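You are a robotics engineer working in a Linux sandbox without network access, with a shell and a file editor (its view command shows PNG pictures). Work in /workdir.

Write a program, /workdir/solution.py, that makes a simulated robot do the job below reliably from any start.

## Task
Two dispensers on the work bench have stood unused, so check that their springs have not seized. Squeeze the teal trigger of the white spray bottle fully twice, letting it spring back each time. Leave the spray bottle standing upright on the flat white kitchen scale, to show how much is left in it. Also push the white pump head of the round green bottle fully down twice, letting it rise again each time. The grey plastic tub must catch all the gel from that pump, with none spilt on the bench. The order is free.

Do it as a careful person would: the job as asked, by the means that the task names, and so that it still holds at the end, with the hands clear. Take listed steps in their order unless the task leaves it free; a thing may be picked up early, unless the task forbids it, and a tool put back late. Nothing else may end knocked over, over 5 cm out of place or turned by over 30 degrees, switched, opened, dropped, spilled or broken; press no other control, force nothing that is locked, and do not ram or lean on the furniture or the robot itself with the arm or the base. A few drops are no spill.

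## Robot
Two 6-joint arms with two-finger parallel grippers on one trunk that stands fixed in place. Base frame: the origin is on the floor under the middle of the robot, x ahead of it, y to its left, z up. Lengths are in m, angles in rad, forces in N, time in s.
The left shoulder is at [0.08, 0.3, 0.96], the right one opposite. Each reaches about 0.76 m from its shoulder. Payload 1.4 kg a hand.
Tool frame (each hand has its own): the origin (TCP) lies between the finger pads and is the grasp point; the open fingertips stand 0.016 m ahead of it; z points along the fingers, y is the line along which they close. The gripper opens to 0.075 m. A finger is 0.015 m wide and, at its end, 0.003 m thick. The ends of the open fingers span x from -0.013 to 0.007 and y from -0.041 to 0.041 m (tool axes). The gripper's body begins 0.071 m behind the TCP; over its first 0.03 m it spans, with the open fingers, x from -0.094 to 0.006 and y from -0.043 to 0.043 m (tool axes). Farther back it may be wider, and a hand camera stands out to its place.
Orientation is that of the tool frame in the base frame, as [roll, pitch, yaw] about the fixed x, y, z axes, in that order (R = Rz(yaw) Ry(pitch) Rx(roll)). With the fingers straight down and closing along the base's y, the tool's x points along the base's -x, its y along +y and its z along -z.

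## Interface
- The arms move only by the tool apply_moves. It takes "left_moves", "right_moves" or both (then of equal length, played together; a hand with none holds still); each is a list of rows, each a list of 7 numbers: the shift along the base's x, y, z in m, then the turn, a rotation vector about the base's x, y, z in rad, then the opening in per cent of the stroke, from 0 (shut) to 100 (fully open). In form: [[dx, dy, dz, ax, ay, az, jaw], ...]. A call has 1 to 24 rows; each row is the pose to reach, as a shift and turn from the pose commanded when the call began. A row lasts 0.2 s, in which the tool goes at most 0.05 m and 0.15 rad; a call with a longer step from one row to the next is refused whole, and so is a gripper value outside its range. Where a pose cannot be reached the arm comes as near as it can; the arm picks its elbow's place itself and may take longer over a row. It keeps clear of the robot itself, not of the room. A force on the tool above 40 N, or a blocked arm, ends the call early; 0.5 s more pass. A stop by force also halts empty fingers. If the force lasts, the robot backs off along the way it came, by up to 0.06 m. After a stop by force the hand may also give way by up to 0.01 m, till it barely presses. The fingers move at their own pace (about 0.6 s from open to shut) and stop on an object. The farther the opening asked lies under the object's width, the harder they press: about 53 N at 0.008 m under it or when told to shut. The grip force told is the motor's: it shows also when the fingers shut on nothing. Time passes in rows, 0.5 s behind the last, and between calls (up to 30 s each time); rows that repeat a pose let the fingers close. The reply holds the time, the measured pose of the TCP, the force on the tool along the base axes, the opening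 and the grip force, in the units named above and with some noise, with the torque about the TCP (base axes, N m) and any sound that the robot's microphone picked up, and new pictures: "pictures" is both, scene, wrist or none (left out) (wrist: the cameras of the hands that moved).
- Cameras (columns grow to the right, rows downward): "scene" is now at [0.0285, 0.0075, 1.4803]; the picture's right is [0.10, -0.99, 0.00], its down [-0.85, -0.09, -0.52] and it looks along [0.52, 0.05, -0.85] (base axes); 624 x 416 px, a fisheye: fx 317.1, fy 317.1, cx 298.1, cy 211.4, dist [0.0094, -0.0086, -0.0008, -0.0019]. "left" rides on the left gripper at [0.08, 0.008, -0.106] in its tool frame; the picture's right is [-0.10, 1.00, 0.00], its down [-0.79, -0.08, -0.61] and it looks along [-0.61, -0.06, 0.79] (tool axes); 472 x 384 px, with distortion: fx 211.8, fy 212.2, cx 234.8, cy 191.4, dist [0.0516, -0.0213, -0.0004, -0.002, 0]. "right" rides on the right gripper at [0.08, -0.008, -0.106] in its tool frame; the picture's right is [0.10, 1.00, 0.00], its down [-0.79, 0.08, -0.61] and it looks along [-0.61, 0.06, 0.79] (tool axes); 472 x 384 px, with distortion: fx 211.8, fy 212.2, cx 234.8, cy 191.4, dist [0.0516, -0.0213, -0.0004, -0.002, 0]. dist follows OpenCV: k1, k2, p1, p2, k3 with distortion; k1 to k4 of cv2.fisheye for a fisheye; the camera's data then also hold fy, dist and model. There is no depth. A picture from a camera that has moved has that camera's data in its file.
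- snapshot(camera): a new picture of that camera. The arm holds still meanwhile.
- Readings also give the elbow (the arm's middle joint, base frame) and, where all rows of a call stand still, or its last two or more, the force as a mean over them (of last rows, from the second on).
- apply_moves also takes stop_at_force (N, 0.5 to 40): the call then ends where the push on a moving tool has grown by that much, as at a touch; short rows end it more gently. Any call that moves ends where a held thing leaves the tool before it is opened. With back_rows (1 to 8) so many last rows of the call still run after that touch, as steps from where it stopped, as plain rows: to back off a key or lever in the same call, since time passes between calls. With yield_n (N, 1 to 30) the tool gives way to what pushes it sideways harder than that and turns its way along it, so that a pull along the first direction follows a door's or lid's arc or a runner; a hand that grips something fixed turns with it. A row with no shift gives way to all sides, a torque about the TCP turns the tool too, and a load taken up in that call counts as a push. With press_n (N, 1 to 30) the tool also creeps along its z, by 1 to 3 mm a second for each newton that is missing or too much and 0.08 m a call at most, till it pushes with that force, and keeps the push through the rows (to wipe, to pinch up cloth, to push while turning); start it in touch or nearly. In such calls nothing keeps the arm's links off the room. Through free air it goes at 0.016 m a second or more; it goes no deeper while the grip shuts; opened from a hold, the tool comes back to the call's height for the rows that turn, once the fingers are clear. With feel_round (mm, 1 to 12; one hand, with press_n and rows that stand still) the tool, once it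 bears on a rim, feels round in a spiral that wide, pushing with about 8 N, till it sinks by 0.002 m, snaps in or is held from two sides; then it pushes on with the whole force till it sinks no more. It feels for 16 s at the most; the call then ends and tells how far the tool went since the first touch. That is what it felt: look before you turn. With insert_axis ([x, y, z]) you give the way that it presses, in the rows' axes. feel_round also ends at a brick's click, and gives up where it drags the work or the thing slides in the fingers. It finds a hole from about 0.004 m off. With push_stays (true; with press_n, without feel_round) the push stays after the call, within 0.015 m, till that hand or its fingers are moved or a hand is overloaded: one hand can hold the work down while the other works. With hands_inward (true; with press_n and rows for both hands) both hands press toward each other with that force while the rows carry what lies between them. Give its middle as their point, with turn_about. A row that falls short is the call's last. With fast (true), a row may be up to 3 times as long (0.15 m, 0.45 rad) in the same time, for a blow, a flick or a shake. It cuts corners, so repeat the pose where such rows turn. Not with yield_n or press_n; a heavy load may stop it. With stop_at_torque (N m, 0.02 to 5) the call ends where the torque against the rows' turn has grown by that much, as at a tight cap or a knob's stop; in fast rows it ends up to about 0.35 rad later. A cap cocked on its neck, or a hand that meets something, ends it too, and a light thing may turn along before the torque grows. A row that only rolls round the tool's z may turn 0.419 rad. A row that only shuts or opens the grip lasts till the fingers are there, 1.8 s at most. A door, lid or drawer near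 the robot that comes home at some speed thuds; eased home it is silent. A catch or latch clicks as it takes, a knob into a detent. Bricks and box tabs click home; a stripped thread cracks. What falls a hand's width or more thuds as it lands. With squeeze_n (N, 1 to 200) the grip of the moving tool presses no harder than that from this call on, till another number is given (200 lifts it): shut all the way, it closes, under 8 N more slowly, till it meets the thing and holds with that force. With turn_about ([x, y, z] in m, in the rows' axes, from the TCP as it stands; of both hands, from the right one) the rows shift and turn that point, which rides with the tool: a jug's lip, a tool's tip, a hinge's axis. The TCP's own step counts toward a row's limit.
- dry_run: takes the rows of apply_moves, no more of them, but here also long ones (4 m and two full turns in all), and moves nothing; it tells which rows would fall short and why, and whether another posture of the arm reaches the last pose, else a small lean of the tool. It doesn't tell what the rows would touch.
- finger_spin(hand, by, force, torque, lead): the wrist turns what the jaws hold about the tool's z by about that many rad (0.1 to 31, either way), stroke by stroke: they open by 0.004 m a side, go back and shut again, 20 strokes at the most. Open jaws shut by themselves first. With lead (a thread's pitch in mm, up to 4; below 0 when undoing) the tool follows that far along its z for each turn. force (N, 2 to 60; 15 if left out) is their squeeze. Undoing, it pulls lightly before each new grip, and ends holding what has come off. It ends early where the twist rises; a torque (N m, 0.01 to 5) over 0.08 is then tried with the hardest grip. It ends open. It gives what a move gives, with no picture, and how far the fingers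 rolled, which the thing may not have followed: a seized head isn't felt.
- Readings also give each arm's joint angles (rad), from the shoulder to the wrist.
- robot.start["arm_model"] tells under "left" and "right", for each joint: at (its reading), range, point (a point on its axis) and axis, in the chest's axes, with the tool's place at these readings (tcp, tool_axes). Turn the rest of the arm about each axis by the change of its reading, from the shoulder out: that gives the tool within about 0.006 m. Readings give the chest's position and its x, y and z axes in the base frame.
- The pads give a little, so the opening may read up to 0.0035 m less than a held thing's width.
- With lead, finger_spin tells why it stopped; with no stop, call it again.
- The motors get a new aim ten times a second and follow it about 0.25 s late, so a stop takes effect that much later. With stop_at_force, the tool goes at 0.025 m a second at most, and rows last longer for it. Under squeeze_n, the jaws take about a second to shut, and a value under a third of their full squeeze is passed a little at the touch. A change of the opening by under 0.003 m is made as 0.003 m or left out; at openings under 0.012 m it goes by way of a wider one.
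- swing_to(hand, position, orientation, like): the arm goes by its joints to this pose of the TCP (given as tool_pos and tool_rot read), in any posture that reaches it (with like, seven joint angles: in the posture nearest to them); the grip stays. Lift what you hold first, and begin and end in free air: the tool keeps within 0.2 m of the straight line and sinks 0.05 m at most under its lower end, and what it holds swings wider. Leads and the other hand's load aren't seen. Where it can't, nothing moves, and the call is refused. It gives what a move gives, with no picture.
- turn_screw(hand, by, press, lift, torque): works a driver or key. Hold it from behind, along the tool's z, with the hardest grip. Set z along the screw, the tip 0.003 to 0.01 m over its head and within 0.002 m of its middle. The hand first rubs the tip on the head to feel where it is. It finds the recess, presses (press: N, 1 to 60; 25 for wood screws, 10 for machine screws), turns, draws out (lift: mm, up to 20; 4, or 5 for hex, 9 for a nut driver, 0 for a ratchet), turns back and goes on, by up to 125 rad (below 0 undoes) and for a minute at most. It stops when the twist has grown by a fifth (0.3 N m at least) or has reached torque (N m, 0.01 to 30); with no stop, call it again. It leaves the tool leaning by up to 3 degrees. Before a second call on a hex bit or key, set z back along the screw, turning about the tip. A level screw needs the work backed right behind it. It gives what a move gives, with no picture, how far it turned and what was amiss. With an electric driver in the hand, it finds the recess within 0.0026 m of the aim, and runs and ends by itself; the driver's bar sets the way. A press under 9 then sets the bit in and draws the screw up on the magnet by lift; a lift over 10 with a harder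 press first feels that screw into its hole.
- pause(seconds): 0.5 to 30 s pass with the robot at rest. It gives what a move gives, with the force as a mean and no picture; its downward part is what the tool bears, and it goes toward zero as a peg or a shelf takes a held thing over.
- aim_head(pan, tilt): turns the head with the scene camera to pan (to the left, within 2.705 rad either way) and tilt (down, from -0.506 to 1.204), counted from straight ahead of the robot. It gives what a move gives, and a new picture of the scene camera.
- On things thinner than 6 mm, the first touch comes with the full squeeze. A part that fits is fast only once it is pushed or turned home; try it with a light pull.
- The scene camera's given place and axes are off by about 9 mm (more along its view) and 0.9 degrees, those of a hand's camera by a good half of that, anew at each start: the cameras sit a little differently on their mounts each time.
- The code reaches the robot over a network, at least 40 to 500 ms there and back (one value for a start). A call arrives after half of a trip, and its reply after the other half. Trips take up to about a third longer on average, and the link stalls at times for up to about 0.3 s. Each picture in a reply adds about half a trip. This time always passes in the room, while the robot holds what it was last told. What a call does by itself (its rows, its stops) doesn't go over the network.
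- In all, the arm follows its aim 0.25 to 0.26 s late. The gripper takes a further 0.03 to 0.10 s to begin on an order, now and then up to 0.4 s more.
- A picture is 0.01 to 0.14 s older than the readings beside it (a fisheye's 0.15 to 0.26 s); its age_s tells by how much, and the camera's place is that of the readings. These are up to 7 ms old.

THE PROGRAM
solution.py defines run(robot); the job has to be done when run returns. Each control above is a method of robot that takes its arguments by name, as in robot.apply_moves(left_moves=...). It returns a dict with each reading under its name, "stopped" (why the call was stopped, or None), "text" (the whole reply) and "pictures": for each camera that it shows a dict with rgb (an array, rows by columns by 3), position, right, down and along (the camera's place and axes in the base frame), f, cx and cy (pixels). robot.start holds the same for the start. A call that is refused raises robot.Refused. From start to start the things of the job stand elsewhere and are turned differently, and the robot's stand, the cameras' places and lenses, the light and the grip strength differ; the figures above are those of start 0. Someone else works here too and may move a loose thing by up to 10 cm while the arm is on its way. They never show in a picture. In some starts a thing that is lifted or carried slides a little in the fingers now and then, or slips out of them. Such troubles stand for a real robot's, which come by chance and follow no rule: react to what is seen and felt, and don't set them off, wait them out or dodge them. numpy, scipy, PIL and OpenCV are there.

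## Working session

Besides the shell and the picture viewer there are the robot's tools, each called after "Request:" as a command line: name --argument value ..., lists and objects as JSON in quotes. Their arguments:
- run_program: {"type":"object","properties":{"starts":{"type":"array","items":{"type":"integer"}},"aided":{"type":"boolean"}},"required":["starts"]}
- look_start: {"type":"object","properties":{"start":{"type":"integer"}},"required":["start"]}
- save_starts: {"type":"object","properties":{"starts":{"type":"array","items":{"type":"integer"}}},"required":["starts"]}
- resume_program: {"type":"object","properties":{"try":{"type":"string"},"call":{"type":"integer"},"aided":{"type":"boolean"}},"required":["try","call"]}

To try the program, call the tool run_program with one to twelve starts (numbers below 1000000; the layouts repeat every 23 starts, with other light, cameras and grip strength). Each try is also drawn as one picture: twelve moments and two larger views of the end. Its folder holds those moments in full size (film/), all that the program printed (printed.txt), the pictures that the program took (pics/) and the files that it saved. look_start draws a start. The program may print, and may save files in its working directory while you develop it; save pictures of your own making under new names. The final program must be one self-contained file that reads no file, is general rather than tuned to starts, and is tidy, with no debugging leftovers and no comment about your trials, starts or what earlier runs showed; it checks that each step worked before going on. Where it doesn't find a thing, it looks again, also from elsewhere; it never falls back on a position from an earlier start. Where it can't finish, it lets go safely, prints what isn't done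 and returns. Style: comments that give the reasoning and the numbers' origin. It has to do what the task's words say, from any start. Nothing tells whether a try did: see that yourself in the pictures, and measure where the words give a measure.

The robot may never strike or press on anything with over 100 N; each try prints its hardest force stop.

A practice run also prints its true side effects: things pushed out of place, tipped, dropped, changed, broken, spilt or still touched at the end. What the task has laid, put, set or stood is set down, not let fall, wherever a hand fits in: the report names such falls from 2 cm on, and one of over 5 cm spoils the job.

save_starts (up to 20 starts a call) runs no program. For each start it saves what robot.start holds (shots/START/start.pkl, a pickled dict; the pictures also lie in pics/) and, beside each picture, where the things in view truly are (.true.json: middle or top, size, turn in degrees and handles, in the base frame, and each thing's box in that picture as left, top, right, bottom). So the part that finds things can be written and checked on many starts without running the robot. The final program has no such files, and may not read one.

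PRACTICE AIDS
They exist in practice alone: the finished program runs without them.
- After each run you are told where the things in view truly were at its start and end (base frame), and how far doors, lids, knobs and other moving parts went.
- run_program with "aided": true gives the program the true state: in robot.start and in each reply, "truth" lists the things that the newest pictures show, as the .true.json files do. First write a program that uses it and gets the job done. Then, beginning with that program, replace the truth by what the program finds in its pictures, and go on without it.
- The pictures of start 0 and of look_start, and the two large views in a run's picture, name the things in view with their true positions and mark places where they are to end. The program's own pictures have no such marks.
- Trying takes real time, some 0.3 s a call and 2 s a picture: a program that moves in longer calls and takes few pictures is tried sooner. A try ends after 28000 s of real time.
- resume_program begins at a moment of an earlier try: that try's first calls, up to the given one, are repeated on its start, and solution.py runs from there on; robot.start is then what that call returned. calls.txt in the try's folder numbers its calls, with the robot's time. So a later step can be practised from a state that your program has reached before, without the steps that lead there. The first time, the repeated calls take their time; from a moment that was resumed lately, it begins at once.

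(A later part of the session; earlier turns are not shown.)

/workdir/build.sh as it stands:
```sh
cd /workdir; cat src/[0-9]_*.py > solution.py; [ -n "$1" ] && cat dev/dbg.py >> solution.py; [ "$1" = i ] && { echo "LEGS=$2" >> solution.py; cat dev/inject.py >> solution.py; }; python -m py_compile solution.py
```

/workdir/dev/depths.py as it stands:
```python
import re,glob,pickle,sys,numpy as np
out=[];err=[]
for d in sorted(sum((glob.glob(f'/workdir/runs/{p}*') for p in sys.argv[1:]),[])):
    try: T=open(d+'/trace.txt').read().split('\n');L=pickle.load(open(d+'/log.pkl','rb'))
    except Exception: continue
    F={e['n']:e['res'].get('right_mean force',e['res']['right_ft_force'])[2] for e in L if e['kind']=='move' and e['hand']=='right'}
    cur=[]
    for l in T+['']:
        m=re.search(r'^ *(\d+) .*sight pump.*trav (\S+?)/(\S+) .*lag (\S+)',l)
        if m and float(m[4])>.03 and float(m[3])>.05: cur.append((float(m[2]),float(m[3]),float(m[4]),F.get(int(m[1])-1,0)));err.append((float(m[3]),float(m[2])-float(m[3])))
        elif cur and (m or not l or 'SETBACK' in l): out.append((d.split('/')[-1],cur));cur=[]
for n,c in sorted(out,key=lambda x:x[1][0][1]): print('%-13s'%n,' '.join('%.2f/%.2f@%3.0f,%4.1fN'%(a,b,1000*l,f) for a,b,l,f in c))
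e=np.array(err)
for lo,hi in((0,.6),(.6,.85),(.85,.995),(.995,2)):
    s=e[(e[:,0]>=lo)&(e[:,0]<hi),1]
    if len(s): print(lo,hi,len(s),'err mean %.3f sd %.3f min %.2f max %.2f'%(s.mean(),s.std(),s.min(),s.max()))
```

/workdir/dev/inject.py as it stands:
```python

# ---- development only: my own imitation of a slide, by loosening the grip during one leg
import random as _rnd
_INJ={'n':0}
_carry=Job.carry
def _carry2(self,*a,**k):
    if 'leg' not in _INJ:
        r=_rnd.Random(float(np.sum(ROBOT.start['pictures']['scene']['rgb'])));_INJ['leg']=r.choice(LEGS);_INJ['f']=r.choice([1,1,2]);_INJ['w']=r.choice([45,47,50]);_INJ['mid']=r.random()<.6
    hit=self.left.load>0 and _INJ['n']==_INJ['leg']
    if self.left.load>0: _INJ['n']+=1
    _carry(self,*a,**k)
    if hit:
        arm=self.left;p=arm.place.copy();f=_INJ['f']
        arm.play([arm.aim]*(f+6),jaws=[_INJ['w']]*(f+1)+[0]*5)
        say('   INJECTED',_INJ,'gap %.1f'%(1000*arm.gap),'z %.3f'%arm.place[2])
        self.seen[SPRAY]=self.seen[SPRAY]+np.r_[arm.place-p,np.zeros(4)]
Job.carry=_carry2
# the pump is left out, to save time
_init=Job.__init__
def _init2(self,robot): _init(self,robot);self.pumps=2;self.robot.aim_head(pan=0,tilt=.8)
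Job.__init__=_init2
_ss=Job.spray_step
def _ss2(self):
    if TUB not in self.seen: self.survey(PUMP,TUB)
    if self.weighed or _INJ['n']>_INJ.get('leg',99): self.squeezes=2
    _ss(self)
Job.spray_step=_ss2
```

Request:
run_program --starts '[513,515,471,231,484,492,507,517,510,480,485,494]' --aided true

```text
start 513: the program ran to its end; ended at 69 s after 54 calls; force stops 0; side effects: none; picture: runs/065_start513/film.png
truly, at the start (base frame, m): spray bottle middle [0.533, 0.075, 0.995], turned 175.0 degrees; stain gel pump middle [0.592, -0.1, 1.038], slid to -0.0 (shut 0.0, open 0.013); kitchen scale tare button middle [0.444, 0.255, 0.879], slid to -0.0 (shut 0.0, open 0.002); kitchen scale middle [0.53, 0.31, 0.869], turned -90.0 degrees; drip tub middle [0.57, -0.15, 0.91], turned 90.0 degrees; sponge middle [0.7, 0.37, 0.876]; stain gel pump bottle middle [0.57, -0.1, 0.934], turned 90.0 degrees; soap end middle [0.73, 0.18, 0.867], turned 60.0 degrees; docket pad middle [0.72, -0.37, 0.864], turned -90.0 degrees; enamel bowl middle [0.82, 0.28, 0.888], turned 90.0 degrees; dosing cup middle [0.82, 0.45, 0.898], turned -90.0 degrees
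truly, at the end (base frame, m): spray bottle trigger middle [0.57, 0.072, 1.085], turned to -0.0 degrees (shut 0.0, open 20.0); spray bottle middle [0.533, 0.075, 0.995], turned 175.0 degrees; kitchen scale pan top [0.548, 0.31, 0.878], turned -90.0 degrees; stain gel pump middle [0.592, -0.1, 1.038], slid to -0.0 (shut 0.0, open 0.013); kitchen scale tare button middle [0.444, 0.255, 0.879], slid to -0.0 (shut 0.0, open 0.002); kitchen scale middle [0.53, 0.31, 0.869], turned -90.0 degrees; drip tub middle [0.57, -0.15, 0.91], turned 90.0 degrees; stain gel pump bottle middle [0.57, -0.1, 0.934], turned 90.0 degrees; sponge middle [0.7, 0.37, 0.876]
truly, parts that move: stain gel pump slides from 0 (shut) to 13 (open) mm: -0 at the start, -0 to 13 on the way, -0 at the end; kitchen scale tare button slides from 0 (shut) to 2 (open) mm: -0 at the start, -0 to -0 on the way, -0 at the end; spray bottle trigger turns from 0 (shut) to 20 (open) degrees: -0 at the start, -0 to -0 on the way, -0 at the end; bobble remover switch turns from 0 (shut) to 50 (open) degrees: -0 at the start, -0 to -0 on the way, -0 at the end
strokes [0.99 0.97]

start 515: the program ran to its end; ended at 74 s after 53 calls; force stops 0; side effects: none; picture: runs/065_start515/film.png
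truly, at the start (base frame, m): spray bottle trigger middle [0.649, 0.017, 1.085], turned to -0.0 degrees (shut 0.0, open 20.0); spray bottle middle [0.622, 0.042, 0.995], turned 137.0 degrees; kitchen scale pan top [0.598, 0.21, 0.878], turned -90.0 degrees; stain gel pump middle [0.642, -0.2, 1.038], slid to -0.0 (shut 0.0, open 0.013); kitchen scale middle [0.58, 0.21, 0.869], turned -90.0 degrees; drip tub middle [0.62, -0.25, 0.91], turned 90.0 degrees; stain gel pump bottle middle [0.62, -0.2, 0.934], turned 90.0 degrees; sponge middle [0.75, 0.27, 0.876]; face cloth middle [0.58, 0.629, 0.863], its own corners [[0.671, 0.522, 0.863], [0.688, 0.718, 0.863], [0.492, 0.733, 0.863], [0.472, 0.54, 0.864]], 100% lying open
truly, at the end (base frame, m): spray bottle trigger middle [0.649, 0.017, 1.085], turned to -0.0 degrees (shut 0.0, open 20.0); spray bottle middle [0.622, 0.042, 0.995], turned 137.0 degrees; kitchen scale pan top [0.598, 0.21, 0.878], turned -90.0 degrees; stain gel pump middle [0.642, -0.2, 1.038], slid to -0.0 (shut 0.0, open 0.013); kitchen scale tare button middle [0.494, 0.155, 0.879], slid to -0.0 (shut 0.0, open 0.002); stain gel pump bottle middle [0.62, -0.2, 0.934], turned 90.0 degrees; drip tub middle [0.62, -0.25, 0.91], turned 90.0 degrees; kitchen scale middle [0.58, 0.21, 0.869], turned -90.0 degrees
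truly, parts that move: spray bottle trigger turns from 0 (shut) to 20 (open) degrees: -0 at the start, -0 to -0 on the way, -0 at the end; stain gel pump slides from 0 (shut) to 13 (open) mm: -0 at the start, -0 to 13 on the way, -0 at the end; kitchen scale tare button slides from 0 (shut) to 2 (open) mm: -0 at the start, -0 to -0 on the way, -0 at the end; bobble remover switch turns from 0 (shut) to 50 (open) degrees: -0 at the start, -0 to -0 on the way, -0 at the end
strokes [0.97 0.97]

start 471: the program ran to its end; ended at 106 s after 65 calls; force stops 0; side effects: none; picture: runs/065_start471/film.png
truly, at the start (base frame, m): spray bottle trigger middle [0.485, 0.066, 1.085], turned to -0.0 degrees (shut 0.0, open 20.0); spray bottle middle [0.483, 0.103, 0.995], turned 92.0 degrees; kitchen scale pan top [0.598, 0.26, 0.878], turned -90.0 degrees; stain gel pump middle [0.642, -0.15, 1.038], slid to -0.0 (shut 0.0, open 0.013); kitchen scale middle [0.58, 0.26, 0.869], turned -90.0 degrees; drip tub middle [0.62, -0.2, 0.91], turned 90.0 degrees; stain gel pump bottle middle [0.62, -0.15, 0.934], turned 90.0 degrees; sponge middle [0.75, 0.32, 0.876]; face cloth middle [0.58, 0.679, 0.863], its own corners [[0.671, 0.572, 0.863], [0.688, 0.768, 0.863], [0.492, 0.783, 0.863], [0.472, 0.59, 0.864]], 100% lying open
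truly, at the end (base frame, m): spray bottle trigger middle [0.485, 0.066, 1.085], turned to -0.0 degrees (shut 0.0, open 20.0); spray bottle middle [0.483, 0.103, 0.995], turned 92.0 degrees; kitchen scale pan top [0.598, 0.26, 0.878], turned -90.0 degrees; stain gel pump middle [0.642, -0.15, 1.038], slid to -0.0 (shut 0.0, open 0.013); kitchen scale tare button middle [0.494, 0.205, 0.879], slid to -0.0 (shut 0.0, open 0.002); kitchen scale middle [0.58, 0.26, 0.869], turned -90.0 degrees; stain gel pump bottle middle [0.62, -0.15, 0.934], turned 90.0 degrees; drip tub middle [0.62, -0.2, 0.91], turned 90.0 degrees
truly, parts that move: spray bottle trigger turns from 0 (shut) to 20 (open) degrees: -0 at the start, -0 to -0 on the way, -0 at the end; stain gel pump slides from 0 (shut) to 13 (open) mm: -0 at the start, -0 to 12.9 on the way, -0 at the end; kitchen scale tare button slides from 0 (shut) to 2 (open) mm: -0 at the start, -0 to -0 on the way, -0 at the end; bobble remover switch turns from 0 (shut) to 50 (open) degrees: -0 at the start, -0 to -0 on the way, -0 at the end
setback: the right arm was stopped: stopped in row 1 (right hand): the arm was blocked (hand on something outside); the commanded pose is now the measured one
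setback: the right arm was stopped: stopped in row 3 (right hand): the arm was blocked (hand on something outside); the commanded pose is now the measured one
strokes [0.95 0.95]

start 231: the program ran to its end; ended at 75 s after 63 calls; force stops 0; side effects: none; picture: runs/065_start231/film.png
truly, at the start (base frame, m): spray bottle middle [0.511, 0.033, 0.995], turned 171.0 degrees; kitchen scale pan top [0.598, 0.26, 0.878], turned -90.0 degrees; stain gel pump middle [0.642, -0.15, 1.038], slid to -0.0 (shut 0.0, open 0.013); kitchen scale middle [0.58, 0.26, 0.869], turned -90.0 degrees; drip tub middle [0.62, -0.2, 0.91], turned 90.0 degrees; stain gel pump bottle middle [0.62, -0.15, 0.934], turned 90.0 degrees; sponge middle [0.75, 0.32, 0.876]; soap end middle [0.78, 0.13, 0.867], turned 60.0 degrees; face cloth middle [0.58, 0.679, 0.863], its own corners [[0.671, 0.572, 0.863], [0.688, 0.768, 0.863], [0.492, 0.783, 0.863], [0.472, 0.59, 0.864]], 100% lying open
truly, at the end (base frame, m): spray bottle trigger middle [0.548, 0.027, 1.085], turned to -0.0 degrees (shut 0.0, open 20.0); spray bottle middle [0.511, 0.033, 0.995], turned 171.0 degrees; kitchen scale pan top [0.598, 0.26, 0.878], turned -90.0 degrees; stain gel pump middle [0.641, -0.15, 1.038], slid to -0.0 (shut 0.0, open 0.013); kitchen scale middle [0.58, 0.26, 0.869], turned -90.0 degrees; drip tub middle [0.62, -0.2, 0.91], turned 90.0 degrees; stain gel pump bottle middle [0.619, -0.15, 0.934], turned 90.0 degrees
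truly, parts that move: stain gel pump slides from 0 (shut) to 13 (open) mm: -0 at the start, -0 to 12.8 on the way, -0 at the end; spray bottle trigger turns from 0 (shut) to 20 (open) degrees: -0 at the start, -0 to -0 on the way, -0 at the end; bobble remover switch turns from 0 (shut) to 50 (open) degrees: -0 at the start, -0 to -0 on the way, -0 at the end
setback: the right arm was stopped: stopped in row 2 (right hand): the arm was blocked (hand on something outside); the commanded pose is now the measured one
strokes [1.1  0.96]

start 484: the program ran to its end; ended at 80 s after 58 calls; force stops 0; side effects: none; picture: runs/065_start484/film.png
truly, at the start (base frame, m): spray bottle middle [0.511, 0.033, 0.995], turned 171.0 degrees; kitchen scale pan top [0.598, 0.26, 0.878], turned -90.0 degrees; stain gel pump middle [0.642, -0.15, 1.038], slid to -0.0 (shut 0.0, open 0.013); kitchen scale middle [0.58, 0.26, 0.869], turned -90.0 degrees; drip tub middle [0.62, -0.2, 0.91], turned 90.0 degrees; stain gel pump bottle middle [0.62, -0.15, 0.934], turned 90.0 degrees; sponge middle [0.75, 0.32, 0.876]; face cloth middle [0.58, 0.679, 0.863], its own corners [[0.671, 0.572, 0.863], [0.688, 0.768, 0.863], [0.492, 0.783, 0.863], [0.472, 0.59, 0.864]], 100% lying open; soap end middle [0.78, 0.13, 0.867], turned 60.0 degrees
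truly, at the end (base frame, m): spray bottle trigger middle [0.548, 0.027, 1.085], turned to -0.0 degrees (shut 0.0, open 20.0); spray bottle middle [0.511, 0.033, 0.995], turned 171.0 degrees; kitchen scale pan top [0.598, 0.26, 0.878], turned -90.0 degrees; stain gel pump middle [0.641, -0.151, 1.038], slid to -0.0 (shut 0.0, open 0.013); kitchen scale middle [0.58, 0.26, 0.869], turned -90.0 degrees; drip tub middle [0.62, -0.2, 0.91], turned 90.0 degrees; stain gel pump bottle middle [0.619, -0.151, 0.934], turned 89.0 degrees
truly, parts that move: stain gel pump slides from 0 (shut) to 13 (open) mm: -0 at the start, -0 to 13 on the way, -0 at the end; spray bottle trigger turns from 0 (shut) to 20 (open) degrees: -0 at the start, -0 to -0 on the way, -0 at the end; bobble remover switch turns from 0 (shut) to 50 (open) degrees: -0 at the start, -0 to -0 on the way, -0 at the end
strokes [0.98 0.97]

start 492: the program ran to its end; ended at 77 s after 51 calls; force stops 0; side effects: none; picture: runs/065_start492/film.png
truly, at the start (base frame, m): spray bottle trigger middle [0.649, 0.017, 1.085], turned to -0.0 degrees (shut 0.0, open 20.0); spray bottle middle [0.622, 0.042, 0.995], turned 137.0 degrees; kitchen scale pan top [0.598, 0.21, 0.878], turned -90.0 degrees; stain gel pump middle [0.642, -0.2, 1.038], slid to -0.0 (shut 0.0, open 0.013); kitchen scale tare button middle [0.494, 0.155, 0.879], slid to -0.0 (shut 0.0, open 0.002); kitchen scale middle [0.58, 0.21, 0.869], turned -90.0 degrees; drip tub middle [0.62, -0.25, 0.91], turned 90.0 degrees; stain gel pump bottle middle [0.62, -0.2, 0.934], turned 90.0 degrees; sponge middle [0.75, 0.27, 0.876]; face cloth middle [0.58, 0.629, 0.863], its own corners [[0.671, 0.522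, 0.863], [0.688, 0.718, 0.863], [0.492, 0.733, 0.863], [0.472, 0.54, 0.864]], 100% lying open
truly, at the end (base frame, m): spray bottle trigger middle [0.649, 0.017, 1.085], turned to -0.0 degrees (shut 0.0, open 20.0); spray bottle middle [0.622, 0.042, 0.995], turned 137.0 degrees; kitchen scale pan top [0.598, 0.21, 0.878], turned -90.0 degrees; stain gel pump middle [0.642, -0.2, 1.038], slid to -0.0 (shut 0.0, open 0.013); kitchen scale tare button middle [0.494, 0.155, 0.879], slid to -0.0 (shut 0.0, open 0.002); stain gel pump bottle middle [0.62, -0.2, 0.934], turned 90.0 degrees; drip tub middle [0.62, -0.25, 0.91], turned 90.0 degrees; kitchen scale middle [0.58, 0.21, 0.869], turned -90.0 degrees
truly, parts that move: spray bottle trigger turns from 0 (shut) to 20 (open) degrees: -0 at the start, -0 to -0 on the way, -0 at the end; stain gel pump slides from 0 (shut) to 13 (open) mm: -0 at the start, -0 to 13 on the way, -0 at the end; kitchen scale tare button slides from 0 (shut) to 2 (open) mm: -0 at the start, -0 to -0 on the way, -0 at the end; bobble remover switch turns from 0 (shut) to 50 (open) degrees: -0 at the start, -0 to -0 on the way, -0 at the end
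strokes [0.97 0.95]

start 507: the program ran to its end; ended at 76 s after 46 calls; force stops 0; side effects: none; picture: runs/065_start507/film.png
truly, at the start (base frame, m): spray bottle middle [0.511, 0.033, 0.995], turned 171.0 degrees; kitchen scale pan top [0.598, 0.26, 0.878], turned -90.0 degrees; stain gel pump middle [0.642, -0.15, 1.038], slid to -0.0 (shut 0.0, open 0.013); kitchen scale middle [0.58, 0.26, 0.869], turned -90.0 degrees; drip tub middle [0.62, -0.2, 0.91], turned 90.0 degrees; stain gel pump bottle middle [0.62, -0.15, 0.934], turned 90.0 degrees; sponge middle [0.75, 0.32, 0.876]; soap end middle [0.78, 0.13, 0.867], turned 60.0 degrees; face cloth middle [0.58, 0.679, 0.863], its own corners [[0.671, 0.572, 0.863], [0.688, 0.768, 0.863], [0.492, 0.783, 0.863], [0.472, 0.59, 0.864]], 100% lying open
truly, at the end (base frame, m): spray bottle trigger middle [0.548, 0.027, 1.085], turned to -0.0 degrees (shut 0.0, open 20.0); spray bottle middle [0.511, 0.033, 0.995], turned 171.0 degrees; kitchen scale pan top [0.598, 0.26, 0.878], turned -90.0 degrees; stain gel pump middle [0.641, -0.151, 1.038], slid to -0.0 (shut 0.0, open 0.013); kitchen scale middle [0.58, 0.26, 0.869], turned -90.0 degrees; drip tub middle [0.62, -0.2, 0.91], turned 90.0 degrees; stain gel pump bottle middle [0.619, -0.15, 0.934], turned 89.0 degrees
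truly, parts that move: stain gel pump slides from 0 (shut) to 13 (open) mm: -0 at the start, -0 to 13 on the way, -0 at the end; spray bottle trigger turns from 0 (shut) to 20 (open) degrees: -0 at the start, -0 to -0 on the way, -0 at the end; bobble remover switch turns from 0 (shut) to 50 (open) degrees: -0 at the start, -0 to -0 on the way, -0 at the end
strokes [1.01 0.99]

start 517: the program ran to its end; ended at 78 s after 47 calls; force stops 0; side effects: none; picture: runs/065_start517/film.png
truly, at the start (base frame, m): spray bottle trigger middle [0.485, 0.066, 1.085], turned to -0.0 degrees (shut 0.0, open 20.0); spray bottle middle [0.483, 0.103, 0.995], turned 92.0 degrees; kitchen scale pan top [0.598, 0.26, 0.878], turned -90.0 degrees; stain gel pump middle [0.642, -0.15, 1.038], slid to -0.0 (shut 0.0, open 0.013); kitchen scale middle [0.58, 0.26, 0.869], turned -90.0 degrees; drip tub middle [0.62, -0.2, 0.91], turned 90.0 degrees; stain gel pump bottle middle [0.62, -0.15, 0.934], turned 90.0 degrees; sponge middle [0.75, 0.32, 0.876]; face cloth middle [0.58, 0.679, 0.863], its own corners [[0.671, 0.572, 0.863], [0.688, 0.768, 0.863], [0.492, 0.783, 0.863], [0.472, 0.59, 0.864]], 100% lying open
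truly, at the end (base frame, m): spray bottle trigger middle [0.485, 0.066, 1.085], turned to -0.0 degrees (shut 0.0, open 20.0); spray bottle middle [0.483, 0.103, 0.995], turned 92.0 degrees; kitchen scale pan top [0.598, 0.26, 0.878], turned -90.0 degrees; stain gel pump middle [0.642, -0.15, 1.038], slid to -0.0 (shut 0.0, open 0.013); kitchen scale tare button middle [0.494, 0.205, 0.879], slid to -0.0 (shut 0.0, open 0.002); kitchen scale middle [0.58, 0.26, 0.869], turned -90.0 degrees; stain gel pump bottle middle [0.62, -0.15, 0.934], turned 90.0 degrees; drip tub middle [0.62, -0.2, 0.91], turned 90.0 degrees
truly, parts that move: spray bottle trigger turns from 0 (shut) to 20 (open) degrees: -0 at the start, -0 to -0 on the way, -0 at the end; stain gel pump slides from 0 (shut) to 13 (open) mm: -0 at the start, -0 to 13 on the way, -0 at the end; kitchen scale tare button slides from 0 (shut) to 2 (open) mm: -0 at the start, -0 to -0 on the way, -0 at the end; bobble remover switch turns from 0 (shut) to 50 (open) degrees: -0 at the start, -0 to -0 on the way, -0 at the end
strokes [0.98 0.98]

start 510: the program ran to its end; ended at 62 s after 47 calls; force stops 0; side effects: none; picture: runs/065_start510/film.png
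truly, at the start (base frame, m): spray bottle trigger middle [0.552, 0.019, 1.085], turned to -0.0 degrees (shut 0.0, open 20.0); spray bottle middle [0.532, 0.05, 0.995], turned 123.0 degrees; kitchen scale pan top [0.598, 0.21, 0.878], turned -90.0 degrees; stain gel pump middle [0.642, -0.2, 1.038], slid to -0.0 (shut 0.0, open 0.013); kitchen scale tare button middle [0.494, 0.155, 0.879], slid to -0.0 (shut 0.0, open 0.002); kitchen scale middle [0.58, 0.21, 0.869], turned -90.0 degrees; drip tub middle [0.62, -0.25, 0.91], turned 90.0 degrees; stain gel pump bottle middle [0.62, -0.2, 0.934], turned 90.0 degrees; sponge middle [0.75, 0.27, 0.876]; face cloth middle [0.58, 0.629, 0.863], its own corners [[0.671, 0.522, 0.863], [0.688, 0.718, 0.863], [0.492, 0.733, 0.863], [0.472, 0.54, 0.864]], 100% lying open; soap end middle [0.78, 0.08, 0.867], turned 60.0 degrees
truly, at the end (base frame, m): spray bottle trigger middle [0.552, 0.019, 1.085], turned to -0.0 degrees (shut 0.0, open 20.0); spray bottle middle [0.532, 0.05, 0.995], turned 123.0 degrees; kitchen scale pan top [0.598, 0.21, 0.878], turned -90.0 degrees; stain gel pump middle [0.642, -0.2, 1.038], slid to -0.0 (shut 0.0, open 0.013); kitchen scale tare button middle [0.494, 0.155, 0.879], slid to -0.0 (shut 0.0, open 0.002); kitchen scale middle [0.58, 0.21, 0.869], turned -90.0 degrees; stain gel pump bottle middle [0.62, -0.2, 0.934], turned 90.0 degrees; drip tub middle [0.62, -0.25, 0.91], turned 90.0 degrees
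truly, parts that move: spray bottle trigger turns from 0 (shut) to 20 (open) degrees: -0 at the start, -0 to -0 on the way, -0 at the end; stain gel pump slides from 0 (shut) to 13 (open) mm: -0 at the start, -0 to 13 on the way, -0 at the end; kitchen scale tare button slides from 0 (shut) to 2 (open) mm: -0 at the start, -0 to -0 on the way, -0 at the end; bobble remover switch turns from 0 (shut) to 50 (open) degrees: -0 at the start, -0 to -0 on the way, -0 at the end
strokes [0.99 0.99]

start 480: the program ran to its end; ended at 70 s after 47 calls; force stops 0; side effects: none; picture: runs/065_start480/film.png
truly, at the start (base frame, m): spray bottle trigger middle [0.476, 0.036, 1.085], turned to -0.0 degrees (shut 0.0, open 20.0); spray bottle middle [0.469, 0.072, 0.995], turned 102.0 degrees; kitchen scale pan top [0.548, 0.26, 0.878], turned -90.0 degrees; stain gel pump middle [0.592, -0.15, 1.038], slid to -0.0 (shut 0.0, open 0.013); kitchen scale middle [0.53, 0.26, 0.869], turned -90.0 degrees; drip tub middle [0.57, -0.2, 0.91], turned 90.0 degrees; sponge middle [0.7, 0.32, 0.876]; stain gel pump bottle middle [0.57, -0.15, 0.934], turned 90.0 degrees; face cloth middle [0.53, 0.679, 0.863], its own corners [[0.621, 0.572, 0.863], [0.638, 0.768, 0.863], [0.442, 0.783, 0.863], [0.422, 0.59, 0.864]], 100% lying open; enamel bowl middle [0.82, 0.23, 0.888], turned 90.0 degrees; docket pad middle [0.72, -0.42, 0.864], turned -90.0 degrees; soap end middle [0.76, 0.06, 0.863], turned 110.0 degrees; dosing cup middle [0.82, 0.4, 0.898], turned -90.0 degrees
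truly, at the end (base frame, m): spray bottle trigger middle [0.476, 0.036, 1.085], turned to -0.0 degrees (shut 0.0, open 20.0); spray bottle middle [0.469, 0.072, 0.995], turned 102.0 degrees; kitchen scale pan top [0.548, 0.26, 0.878], turned -90.0 degrees; stain gel pump middle [0.592, -0.15, 1.038], slid to -0.0 (shut 0.0, open 0.013); kitchen scale tare button middle [0.444, 0.205, 0.879], slid to -0.0 (shut 0.0, open 0.002); kitchen scale middle [0.53, 0.26, 0.869], turned -90.0 degrees; stain gel pump bottle middle [0.57, -0.15, 0.934], turned 90.0 degrees; drip tub middle [0.57, -0.2, 0.91], turned 90.0 degrees; sponge middle [0.7, 0.32, 0.876]
truly, parts that move: spray bottle trigger turns from 0 (shut) to 20 (open) degrees: -0 at the start, -0 to -0 on the way, -0 at the end; stain gel pump slides from 0 (shut) to 13 (open) mm: -0 at the start, -0 to 13 on the way, -0 at the end; kitchen scale tare button slides from 0 (shut) to 2 (open) mm: -0 at the start, -0 to -0 on the way, -0 at the end; bobble remover switch turns from 0 (shut) to 50 (open) degrees: -0 at the start, -0 to -0 on the way, -0 at the end
strokes [0.99 0.98]

start 485: the program ran to its end; ended at 64 s after 40 calls; force stops 0; side effects: none; picture: runs/065_start485/film.png
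truly, at the start (base frame, m): spray bottle trigger middle [0.6, 0.067, 1.085], turned to -0.0 degrees (shut 0.0, open 20.0); spray bottle middle [0.582, 0.099, 0.995], turned 119.0 degrees; kitchen scale pan top [0.498, 0.26, 0.878], turned -90.0 degrees; stain gel pump middle [0.542, -0.15, 1.038], slid to -0.0 (shut 0.0, open 0.013); kitchen scale tare button middle [0.394, 0.205, 0.879], slid to -0.0 (shut 0.0, open 0.002); drip tub middle [0.52, -0.2, 0.91], turned 90.0 degrees; kitchen scale middle [0.48, 0.26, 0.869], turned -90.0 degrees; stain gel pump bottle middle [0.52, -0.15, 0.934], turned 90.0 degrees; sponge middle [0.65, 0.32, 0.876]; rubber stamp middle [0.67, -0.56, 0.899], turned -90.0 degrees; face cloth middle [0.48, 0.679, 0.863], its own corners [[0.571, 0.572, 0.863], [0.588, 0.768, 0.863], [0.392, 0.783, 0.863], [0.372, 0.59, 0.864]], 100% lying open; button blank middle [0.795, -0.436, 0.868], turned 90.0 degrees; button blank middle [0.79, -0.47, 0.868], turned 90.0 degrees; knitted wool mat middle [0.828, -0.228, 0.863], its own corners [[0.919, -0.325, 0.863], [0.911, -0.128, 0.863], [0.742, -0.133, 0.863], [0.75, -0.33, 0.863]], 100% lying open; button blank dish middle [0.81, -0.44, 0.867], turned -90.0 degrees
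truly, at the end (base frame, m): spray bottle trigger middle [0.6, 0.067, 1.085], turned to -0.0 degrees (shut 0.0, open 20.0); spray bottle middle [0.582, 0.099, 0.995], turned 119.0 degrees; kitchen scale pan top [0.498, 0.26, 0.878], turned -90.0 degrees; stain gel pump middle [0.542, -0.15, 1.038], slid to -0.0 (shut 0.0, open 0.013); kitchen scale tare button middle [0.394, 0.205, 0.879], slid to -0.0 (shut 0.0, open 0.002); kitchen scale middle [0.48, 0.26, 0.869], turned -90.0 degrees; stain gel pump bottle middle [0.52, -0.15, 0.934], turned 90.0 degrees; drip tub middle [0.52, -0.2, 0.91], turned 90.0 degrees; sponge middle [0.65, 0.32, 0.876]; docket pad middle [0.67, -0.42, 0.864], turned -90.0 degrees; face cloth middle [0.48, 0.679, 0.863], its own corners [[0.571, 0.572, 0.863], [0.588, 0.768, 0.863], [0.392, 0.783, 0.863], [0.372, 0.59, 0.864]], 100% lying open
truly, parts that move: spray bottle trigger turns from 0 (shut) to 20 (open) degrees: -0 at the start, -0 to -0 on the way, -0 at the end; stain gel pump slides from 0 (shut) to 13 (open) mm: -0 at the start, -0 to 13 on the way, -0 at the end; kitchen scale tare button slides from 0 (shut) to 2 (open) mm: -0 at the start, -0 to -0 on the way, -0 at the end; bobble remover switch turns from 0 (shut) to 50 (open) degrees: -0 at the start, -0 to -0 on the way, -0 at the end
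strokes [0.98 0.97]

start 494: the program ran to its end; ended at 71 s after 45 calls; force stops 0; side effects: none; picture: runs/065_start494/film.png
truly, at the start (base frame, m): spray bottle trigger middle [0.485, 0.066, 1.085], turned to -0.0 degrees (shut 0.0, open 20.0); spray bottle middle [0.483, 0.103, 0.995], turned 92.0 degrees; kitchen scale pan top [0.598, 0.26, 0.878], turned -90.0 degrees; stain gel pump middle [0.642, -0.15, 1.038], slid to -0.0 (shut 0.0, open 0.013); kitchen scale middle [0.58, 0.26, 0.869], turned -90.0 degrees; drip tub middle [0.62, -0.2, 0.91], turned 90.0 degrees; stain gel pump bottle middle [0.62, -0.15, 0.934], turned 90.0 degrees; sponge middle [0.75, 0.32, 0.876]; face cloth middle [0.58, 0.679, 0.863], its own corners [[0.671, 0.572, 0.863], [0.688, 0.768, 0.863], [0.492, 0.783, 0.863], [0.472, 0.59, 0.864]], 100% lying open
truly, at the end (base frame, m): spray bottle trigger middle [0.485, 0.066, 1.085], turned to -0.0 degrees (shut 0.0, open 20.0); spray bottle middle [0.483, 0.103, 0.995], turned 92.0 degrees; kitchen scale pan top [0.598, 0.26, 0.878], turned -90.0 degrees; stain gel pump middle [0.642, -0.15, 1.038], slid to -0.0 (shut 0.0, open 0.013); kitchen scale tare button middle [0.494, 0.205, 0.879], slid to -0.0 (shut 0.0, open 0.002); kitchen scale middle [0.58, 0.26, 0.869], turned -90.0 degrees; stain gel pump bottle middle [0.62, -0.15, 0.934], turned 90.0 degrees; drip tub middle [0.62, -0.2, 0.91], turned 90.0 degrees
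truly, parts that move: spray bottle trigger turns from 0 (shut) to 20 (open) degrees: -0 at the start, -0 to -0 on the way, -0 at the end; stain gel pump slides from 0 (shut) to 13 (open) mm: -0 at the start, -0 to 13 on the way, -0 at the end; kitchen scale tare button slides from 0 (shut) to 2 (open) mm: -0 at the start, -0 to -0 on the way, -0 at the end; bobble remover switch turns from 0 (shut) to 50 (open) degrees: -0 at the start, -0 to -0 on the way, -0 at the end
strokes [0.99 0.98]
```

```bash
cd /workdir && python dev/depths.py 065; grep "sight pump" runs/065_start231/trace.txt | cut -c1-200
```

```text
065_start231  0.31/0.30@ 53, 9.5N 0.81/0.81@111,22.6N 0.92/0.94@124,25.4N 0.95/0.97@128,26.5N 1.10/0.98@131,27.4N
065_start231  0.32/0.31@ 53, 9.8N 0.80/0.81@109,22.9N 0.91/0.92@122,25.4N 0.92/0.95@126,26.3N 0.96/0.98@129,27.2N
065_start484  0.33/0.32@ 53, 9.7N 0.80/0.82@110,23.0N 0.91/0.92@123,25.5N 0.97/0.98@126,26.7N 0.97/1.00@130,27.2N
065_start492  0.34/0.35@ 58,10.4N 0.86/0.88@116,22.7N 0.95/0.98@128,25.3N 0.95/0.99@131,25.5N
065_start484  0.41/0.39@ 54,11.8N 0.80/0.80@103,22.4N 0.91/0.92@117,25.4N 0.97/0.98@121,26.3N 0.98/0.99@124,27.0N
065_start507  0.39/0.39@ 52, 9.0N 0.99/1.00@110,21.7N 0.99/1.00@115,22.8N
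065_start471  0.39/0.40@ 68,11.4N 0.81/0.83@124,22.2N 0.86/0.90@134,23.6N 0.93/0.97@138,24.5N 0.95/0.99@141,25.2N
065_start515  0.39/0.40@ 60,12.1N 0.86/0.88@111,23.0N 0.96/0.98@123,25.6N 0.97/1.00@125,26.3N
065_start513  0.40/0.42@ 61,12.4N 0.81/0.82@112,22.8N 0.92/0.95@125,25.7N 0.97/1.00@127,25.9N 0.97/1.00@129,26.3N
065_start515  0.41/0.42@ 60,12.7N 0.84/0.85@108,22.3N 0.95/0.98@122,25.2N 0.97/1.00@125,26.2N
065_start471  0.45/0.45@ 68,13.1N 0.78/0.80@115,21.8N 0.89/0.91@127,23.8N 0.92/0.95@131,24.5N 0.95/0.98@134,25.1N 0.92/0.98@137,25.7N
065_start485  0.43/0.45@ 46,12.2N 0.97/1.00@ 97,26.5N 0.96/1.00@ 99,26.7N
065_start492  0.43/0.45@ 58,12.1N 0.87/0.89@107,22.9N 0.92/0.95@119,25.2N 0.97/1.00@123,26.0N 0.96/1.00@125,26.1N
065_start513  0.44/0.45@ 61,13.2N 0.82/0.85@108,23.1N 0.92/0.95@119,25.6N 0.97/0.99@122,26.2N 0.99/1.00@125,26.6N
065_start485  0.47/0.48@ 46,13.1N 0.97/1.00@ 92,26.5N 0.98/1.00@ 95,26.8N
065_start517  0.50/0.50@ 66,11.1N 0.98/1.00@121,21.9N 0.98/1.00@125,22.2N
065_start507  0.54/0.52@ 53,11.3N 1.00/1.00@100,22.1N 1.01/1.00@104,22.8N
065_start517  0.51/0.52@ 66,11.7N 0.98/1.00@118,22.4N 0.98/1.00@122,22.9N
065_start494  0.51/0.53@ 66,11.5N 0.98/1.00@121,21.9N 0.97/1.00@124,22.4N
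065_start510  0.59/0.61@ 63,10.8N 0.99/1.00@110,20.4N 0.97/1.00@115,21.8N
065_start494  0.63/0.64@ 65,12.7N 0.99/1.00@108,21.0N 0.98/1.00@113,21.6N
065_start480  0.63/0.65@ 60,11.5N 0.98/1.00@ 98,20.1N 0.98/1.00@103,21.1N
065_start510  0.71/0.72@ 62,11.7N 0.99/1.00@ 93,18.3N 0.99/1.00@ 98,19.0N
065_start480  0.80/0.82@ 57,12.9N 0.98/1.00@ 77,16.8N 0.99/1.00@ 82,17.6N
0 0.6 19 err mean -0.004 sd 0.013 min -0.02 max 0.02
0.6 0.85 12 err mean -0.013 sd 0.007 min -0.02 max 0.00
0.85 0.995 31 err mean -0.020 sd 0.028 min -0.06 max 0.12
0.995 2 32 err mean -0.020 sd 0.011 min -0.04 max 0.01
 15  23.9   sight pump  [0.89 0.9  0.9  0.89 0.89 0.89 0.26 0.89] true [ 0.62  -0.15   1.004] yaw 0 tilt 0 | off [ -15    3   24  -45  -21 -147] trav 0.00/-0.00 tcp [ -6.2 -40.6 237.1] gap 0.0  lag 0.
 18  27.0   sight pump  [0.87 0.89] true [ 0.62  -0.15   1.004] yaw 0 tilt 0 | off [ -18    5   25  -47  -11 -147] trav 0.01/-0.00 tcp [ -0.3  -5.9 213.5] gap 0.0  lag 0.002
 21  29.3   sight pump  [0.86 0.87] true [ 0.62  -0.15   1.004] yaw 0 tilt 0 | off [ -21    5   27  -47   -8 -150] trav 0.02/-0.00 tcp [ -1.6  -4.8 206.3] gap 0.0  lag 0.008
 23  30.9   sight pump  [0.89 0.87] true [ 0.62  -0.15   1.004] yaw 0 tilt 0 | off [ -20    5   27  -49   -4 -149] trav 0.01/-0.00 tcp [ -4.7  -4.4 213.8] gap 0.0  lag 0.003
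 26  33.8   sight pump  [0.78 0.78] true [ 0.62  -0.15   1.004] yaw 0 tilt 0 | off [ -23    6   16  -49   -4 -148] trav 0.31/0.30 tcp [ -5.5  -5.5 186.2] gap 0.0  lag 0.053
 28  36.2   sight pump  [0.78 0.81] true [ 0.62  -0.15   1.004] yaw 0 tilt 0 | off [ -23    6    7  -42    1 -142] trav 0.81/0.81 tcp [ -5.2  -5.2 179.5] gap 0.0  lag 0.111
 30  38.0   sight pump  [0.8  0.77] true [ 0.62  -0.15   1.005] yaw 0 tilt 0 | off [ -23    6    3  -41    3 -139] trav 0.92/0.94 tcp [ -4.9  -5.1 177.8] gap 0.0  lag 0.124
 32  40.0   sight pump  [0.73 0.84] true [ 0.62  -0.15   1.004] yaw 0 tilt 0 | off [ -23    5    4  -17   11 -135] trav 0.95/0.97 tcp [ -5.3  -4.1 182.3] gap 7.3  lag 0.128
 34  41.9   sight pump  [0.76 0.75] true [ 0.62  -0.15   1.004] yaw 0 tilt 0 | off [ -23    6    3  -42    6 -138] trav 1.10/0.98 tcp [ -5.1  -4.9 186. ] gap 15.8  lag 0.131
 37  46.0   sight pump  [0.89 0.89] true [ 0.62  -0.15   1.004] yaw 0 tilt 0 | off [ -20    5   27  -52   -4 -150] trav 0.01/-0.00 tcp [ -4.   -3.7 214.4] gap 0.0  lag 0.003
 40  48.8   sight pump  [0.76 0.77] true [ 0.62  -0.15   1.004] yaw 0 tilt 0 | off [ -24    6   16  -48   -3 -148] trav 0.32/0.31 tcp [ -6.   -4.8 186.2] gap 0.0  lag 0.053
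 42  51.2   sight pump  [0.79 0.83] true [ 0.62  -0.15   1.004] yaw 0 tilt 0 | off [ -24    4    6  -47    3 -140] trav 0.80/0.81 tcp [ -5.6  -4.3 179.5] gap 0.0  lag 0.109
 44  53.0   sight pump  [0.77 0.83] true [ 0.62  -0.15   1.004] yaw 0 tilt 0 | off [ -24    5    4  -41    4 -139] trav 0.91/0.92 tcp [ -5.5  -4.2 178. ] gap 0.0  lag 0.122
 46  54.9   sight pump  [0.73 0.79] true [ 0.619 -0.15   1.005] yaw 0 tilt 0 | off [ -22    5    3  -50    3 -140] trav 0.92/0.95 tcp [ -5.4  -4.3 182.7] gap 7.6  lag 0.126
 48  56.9   sight pump  [0.74 0.8 ] true [ 0.619 -0.15   1.004] yaw 0 tilt 0 | off [ -22    5    3  -51    6 -139] trav 0.96/0.98 tcp [ -5.7  -4.3 186.2] gap 15.8  lag 0.129
 53  61.7   sight pump  [0.88 0.87] true [ 0.619 -0.15   1.004] yaw 0 tilt 0 | off [ -23    4   27  -52   -6 -151] trav 0.01/-0.00 tcp [ -1.4  -3.4 195.3] gap 0.0  lag 0.013
 56  63.9   sight pump  [0.88 0.88] true [ 0.619 -0.15   1.004] yaw 0 tilt 0 | off [ -21    4   28  -65   -4 -151] trav 0.01/-0.00 tcp [ -6.6  -3.2 212.5] gap 0.0  lag 0.005
 59  66.1   sight pump  [0.88 0.88] true [ 0.619 -0.15   1.004] yaw 0 tilt 0 | off [ -20    2   26  -64   -3 -151] trav 0.00/-0.00 tcp [ -5.7  -3.1 217.9] gap 0.0  lag 0.002
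```

```bash
cd /workdir && sh build.sh; awk 'length>120' solution.py | cut -c1-160; cp solution.py tmp/solution_final6.py; cp -r src tmp/src_066; md5sum solution.py
```

```text
52db6bf46b5addff0659d1c6c3313f34  solution.py
```

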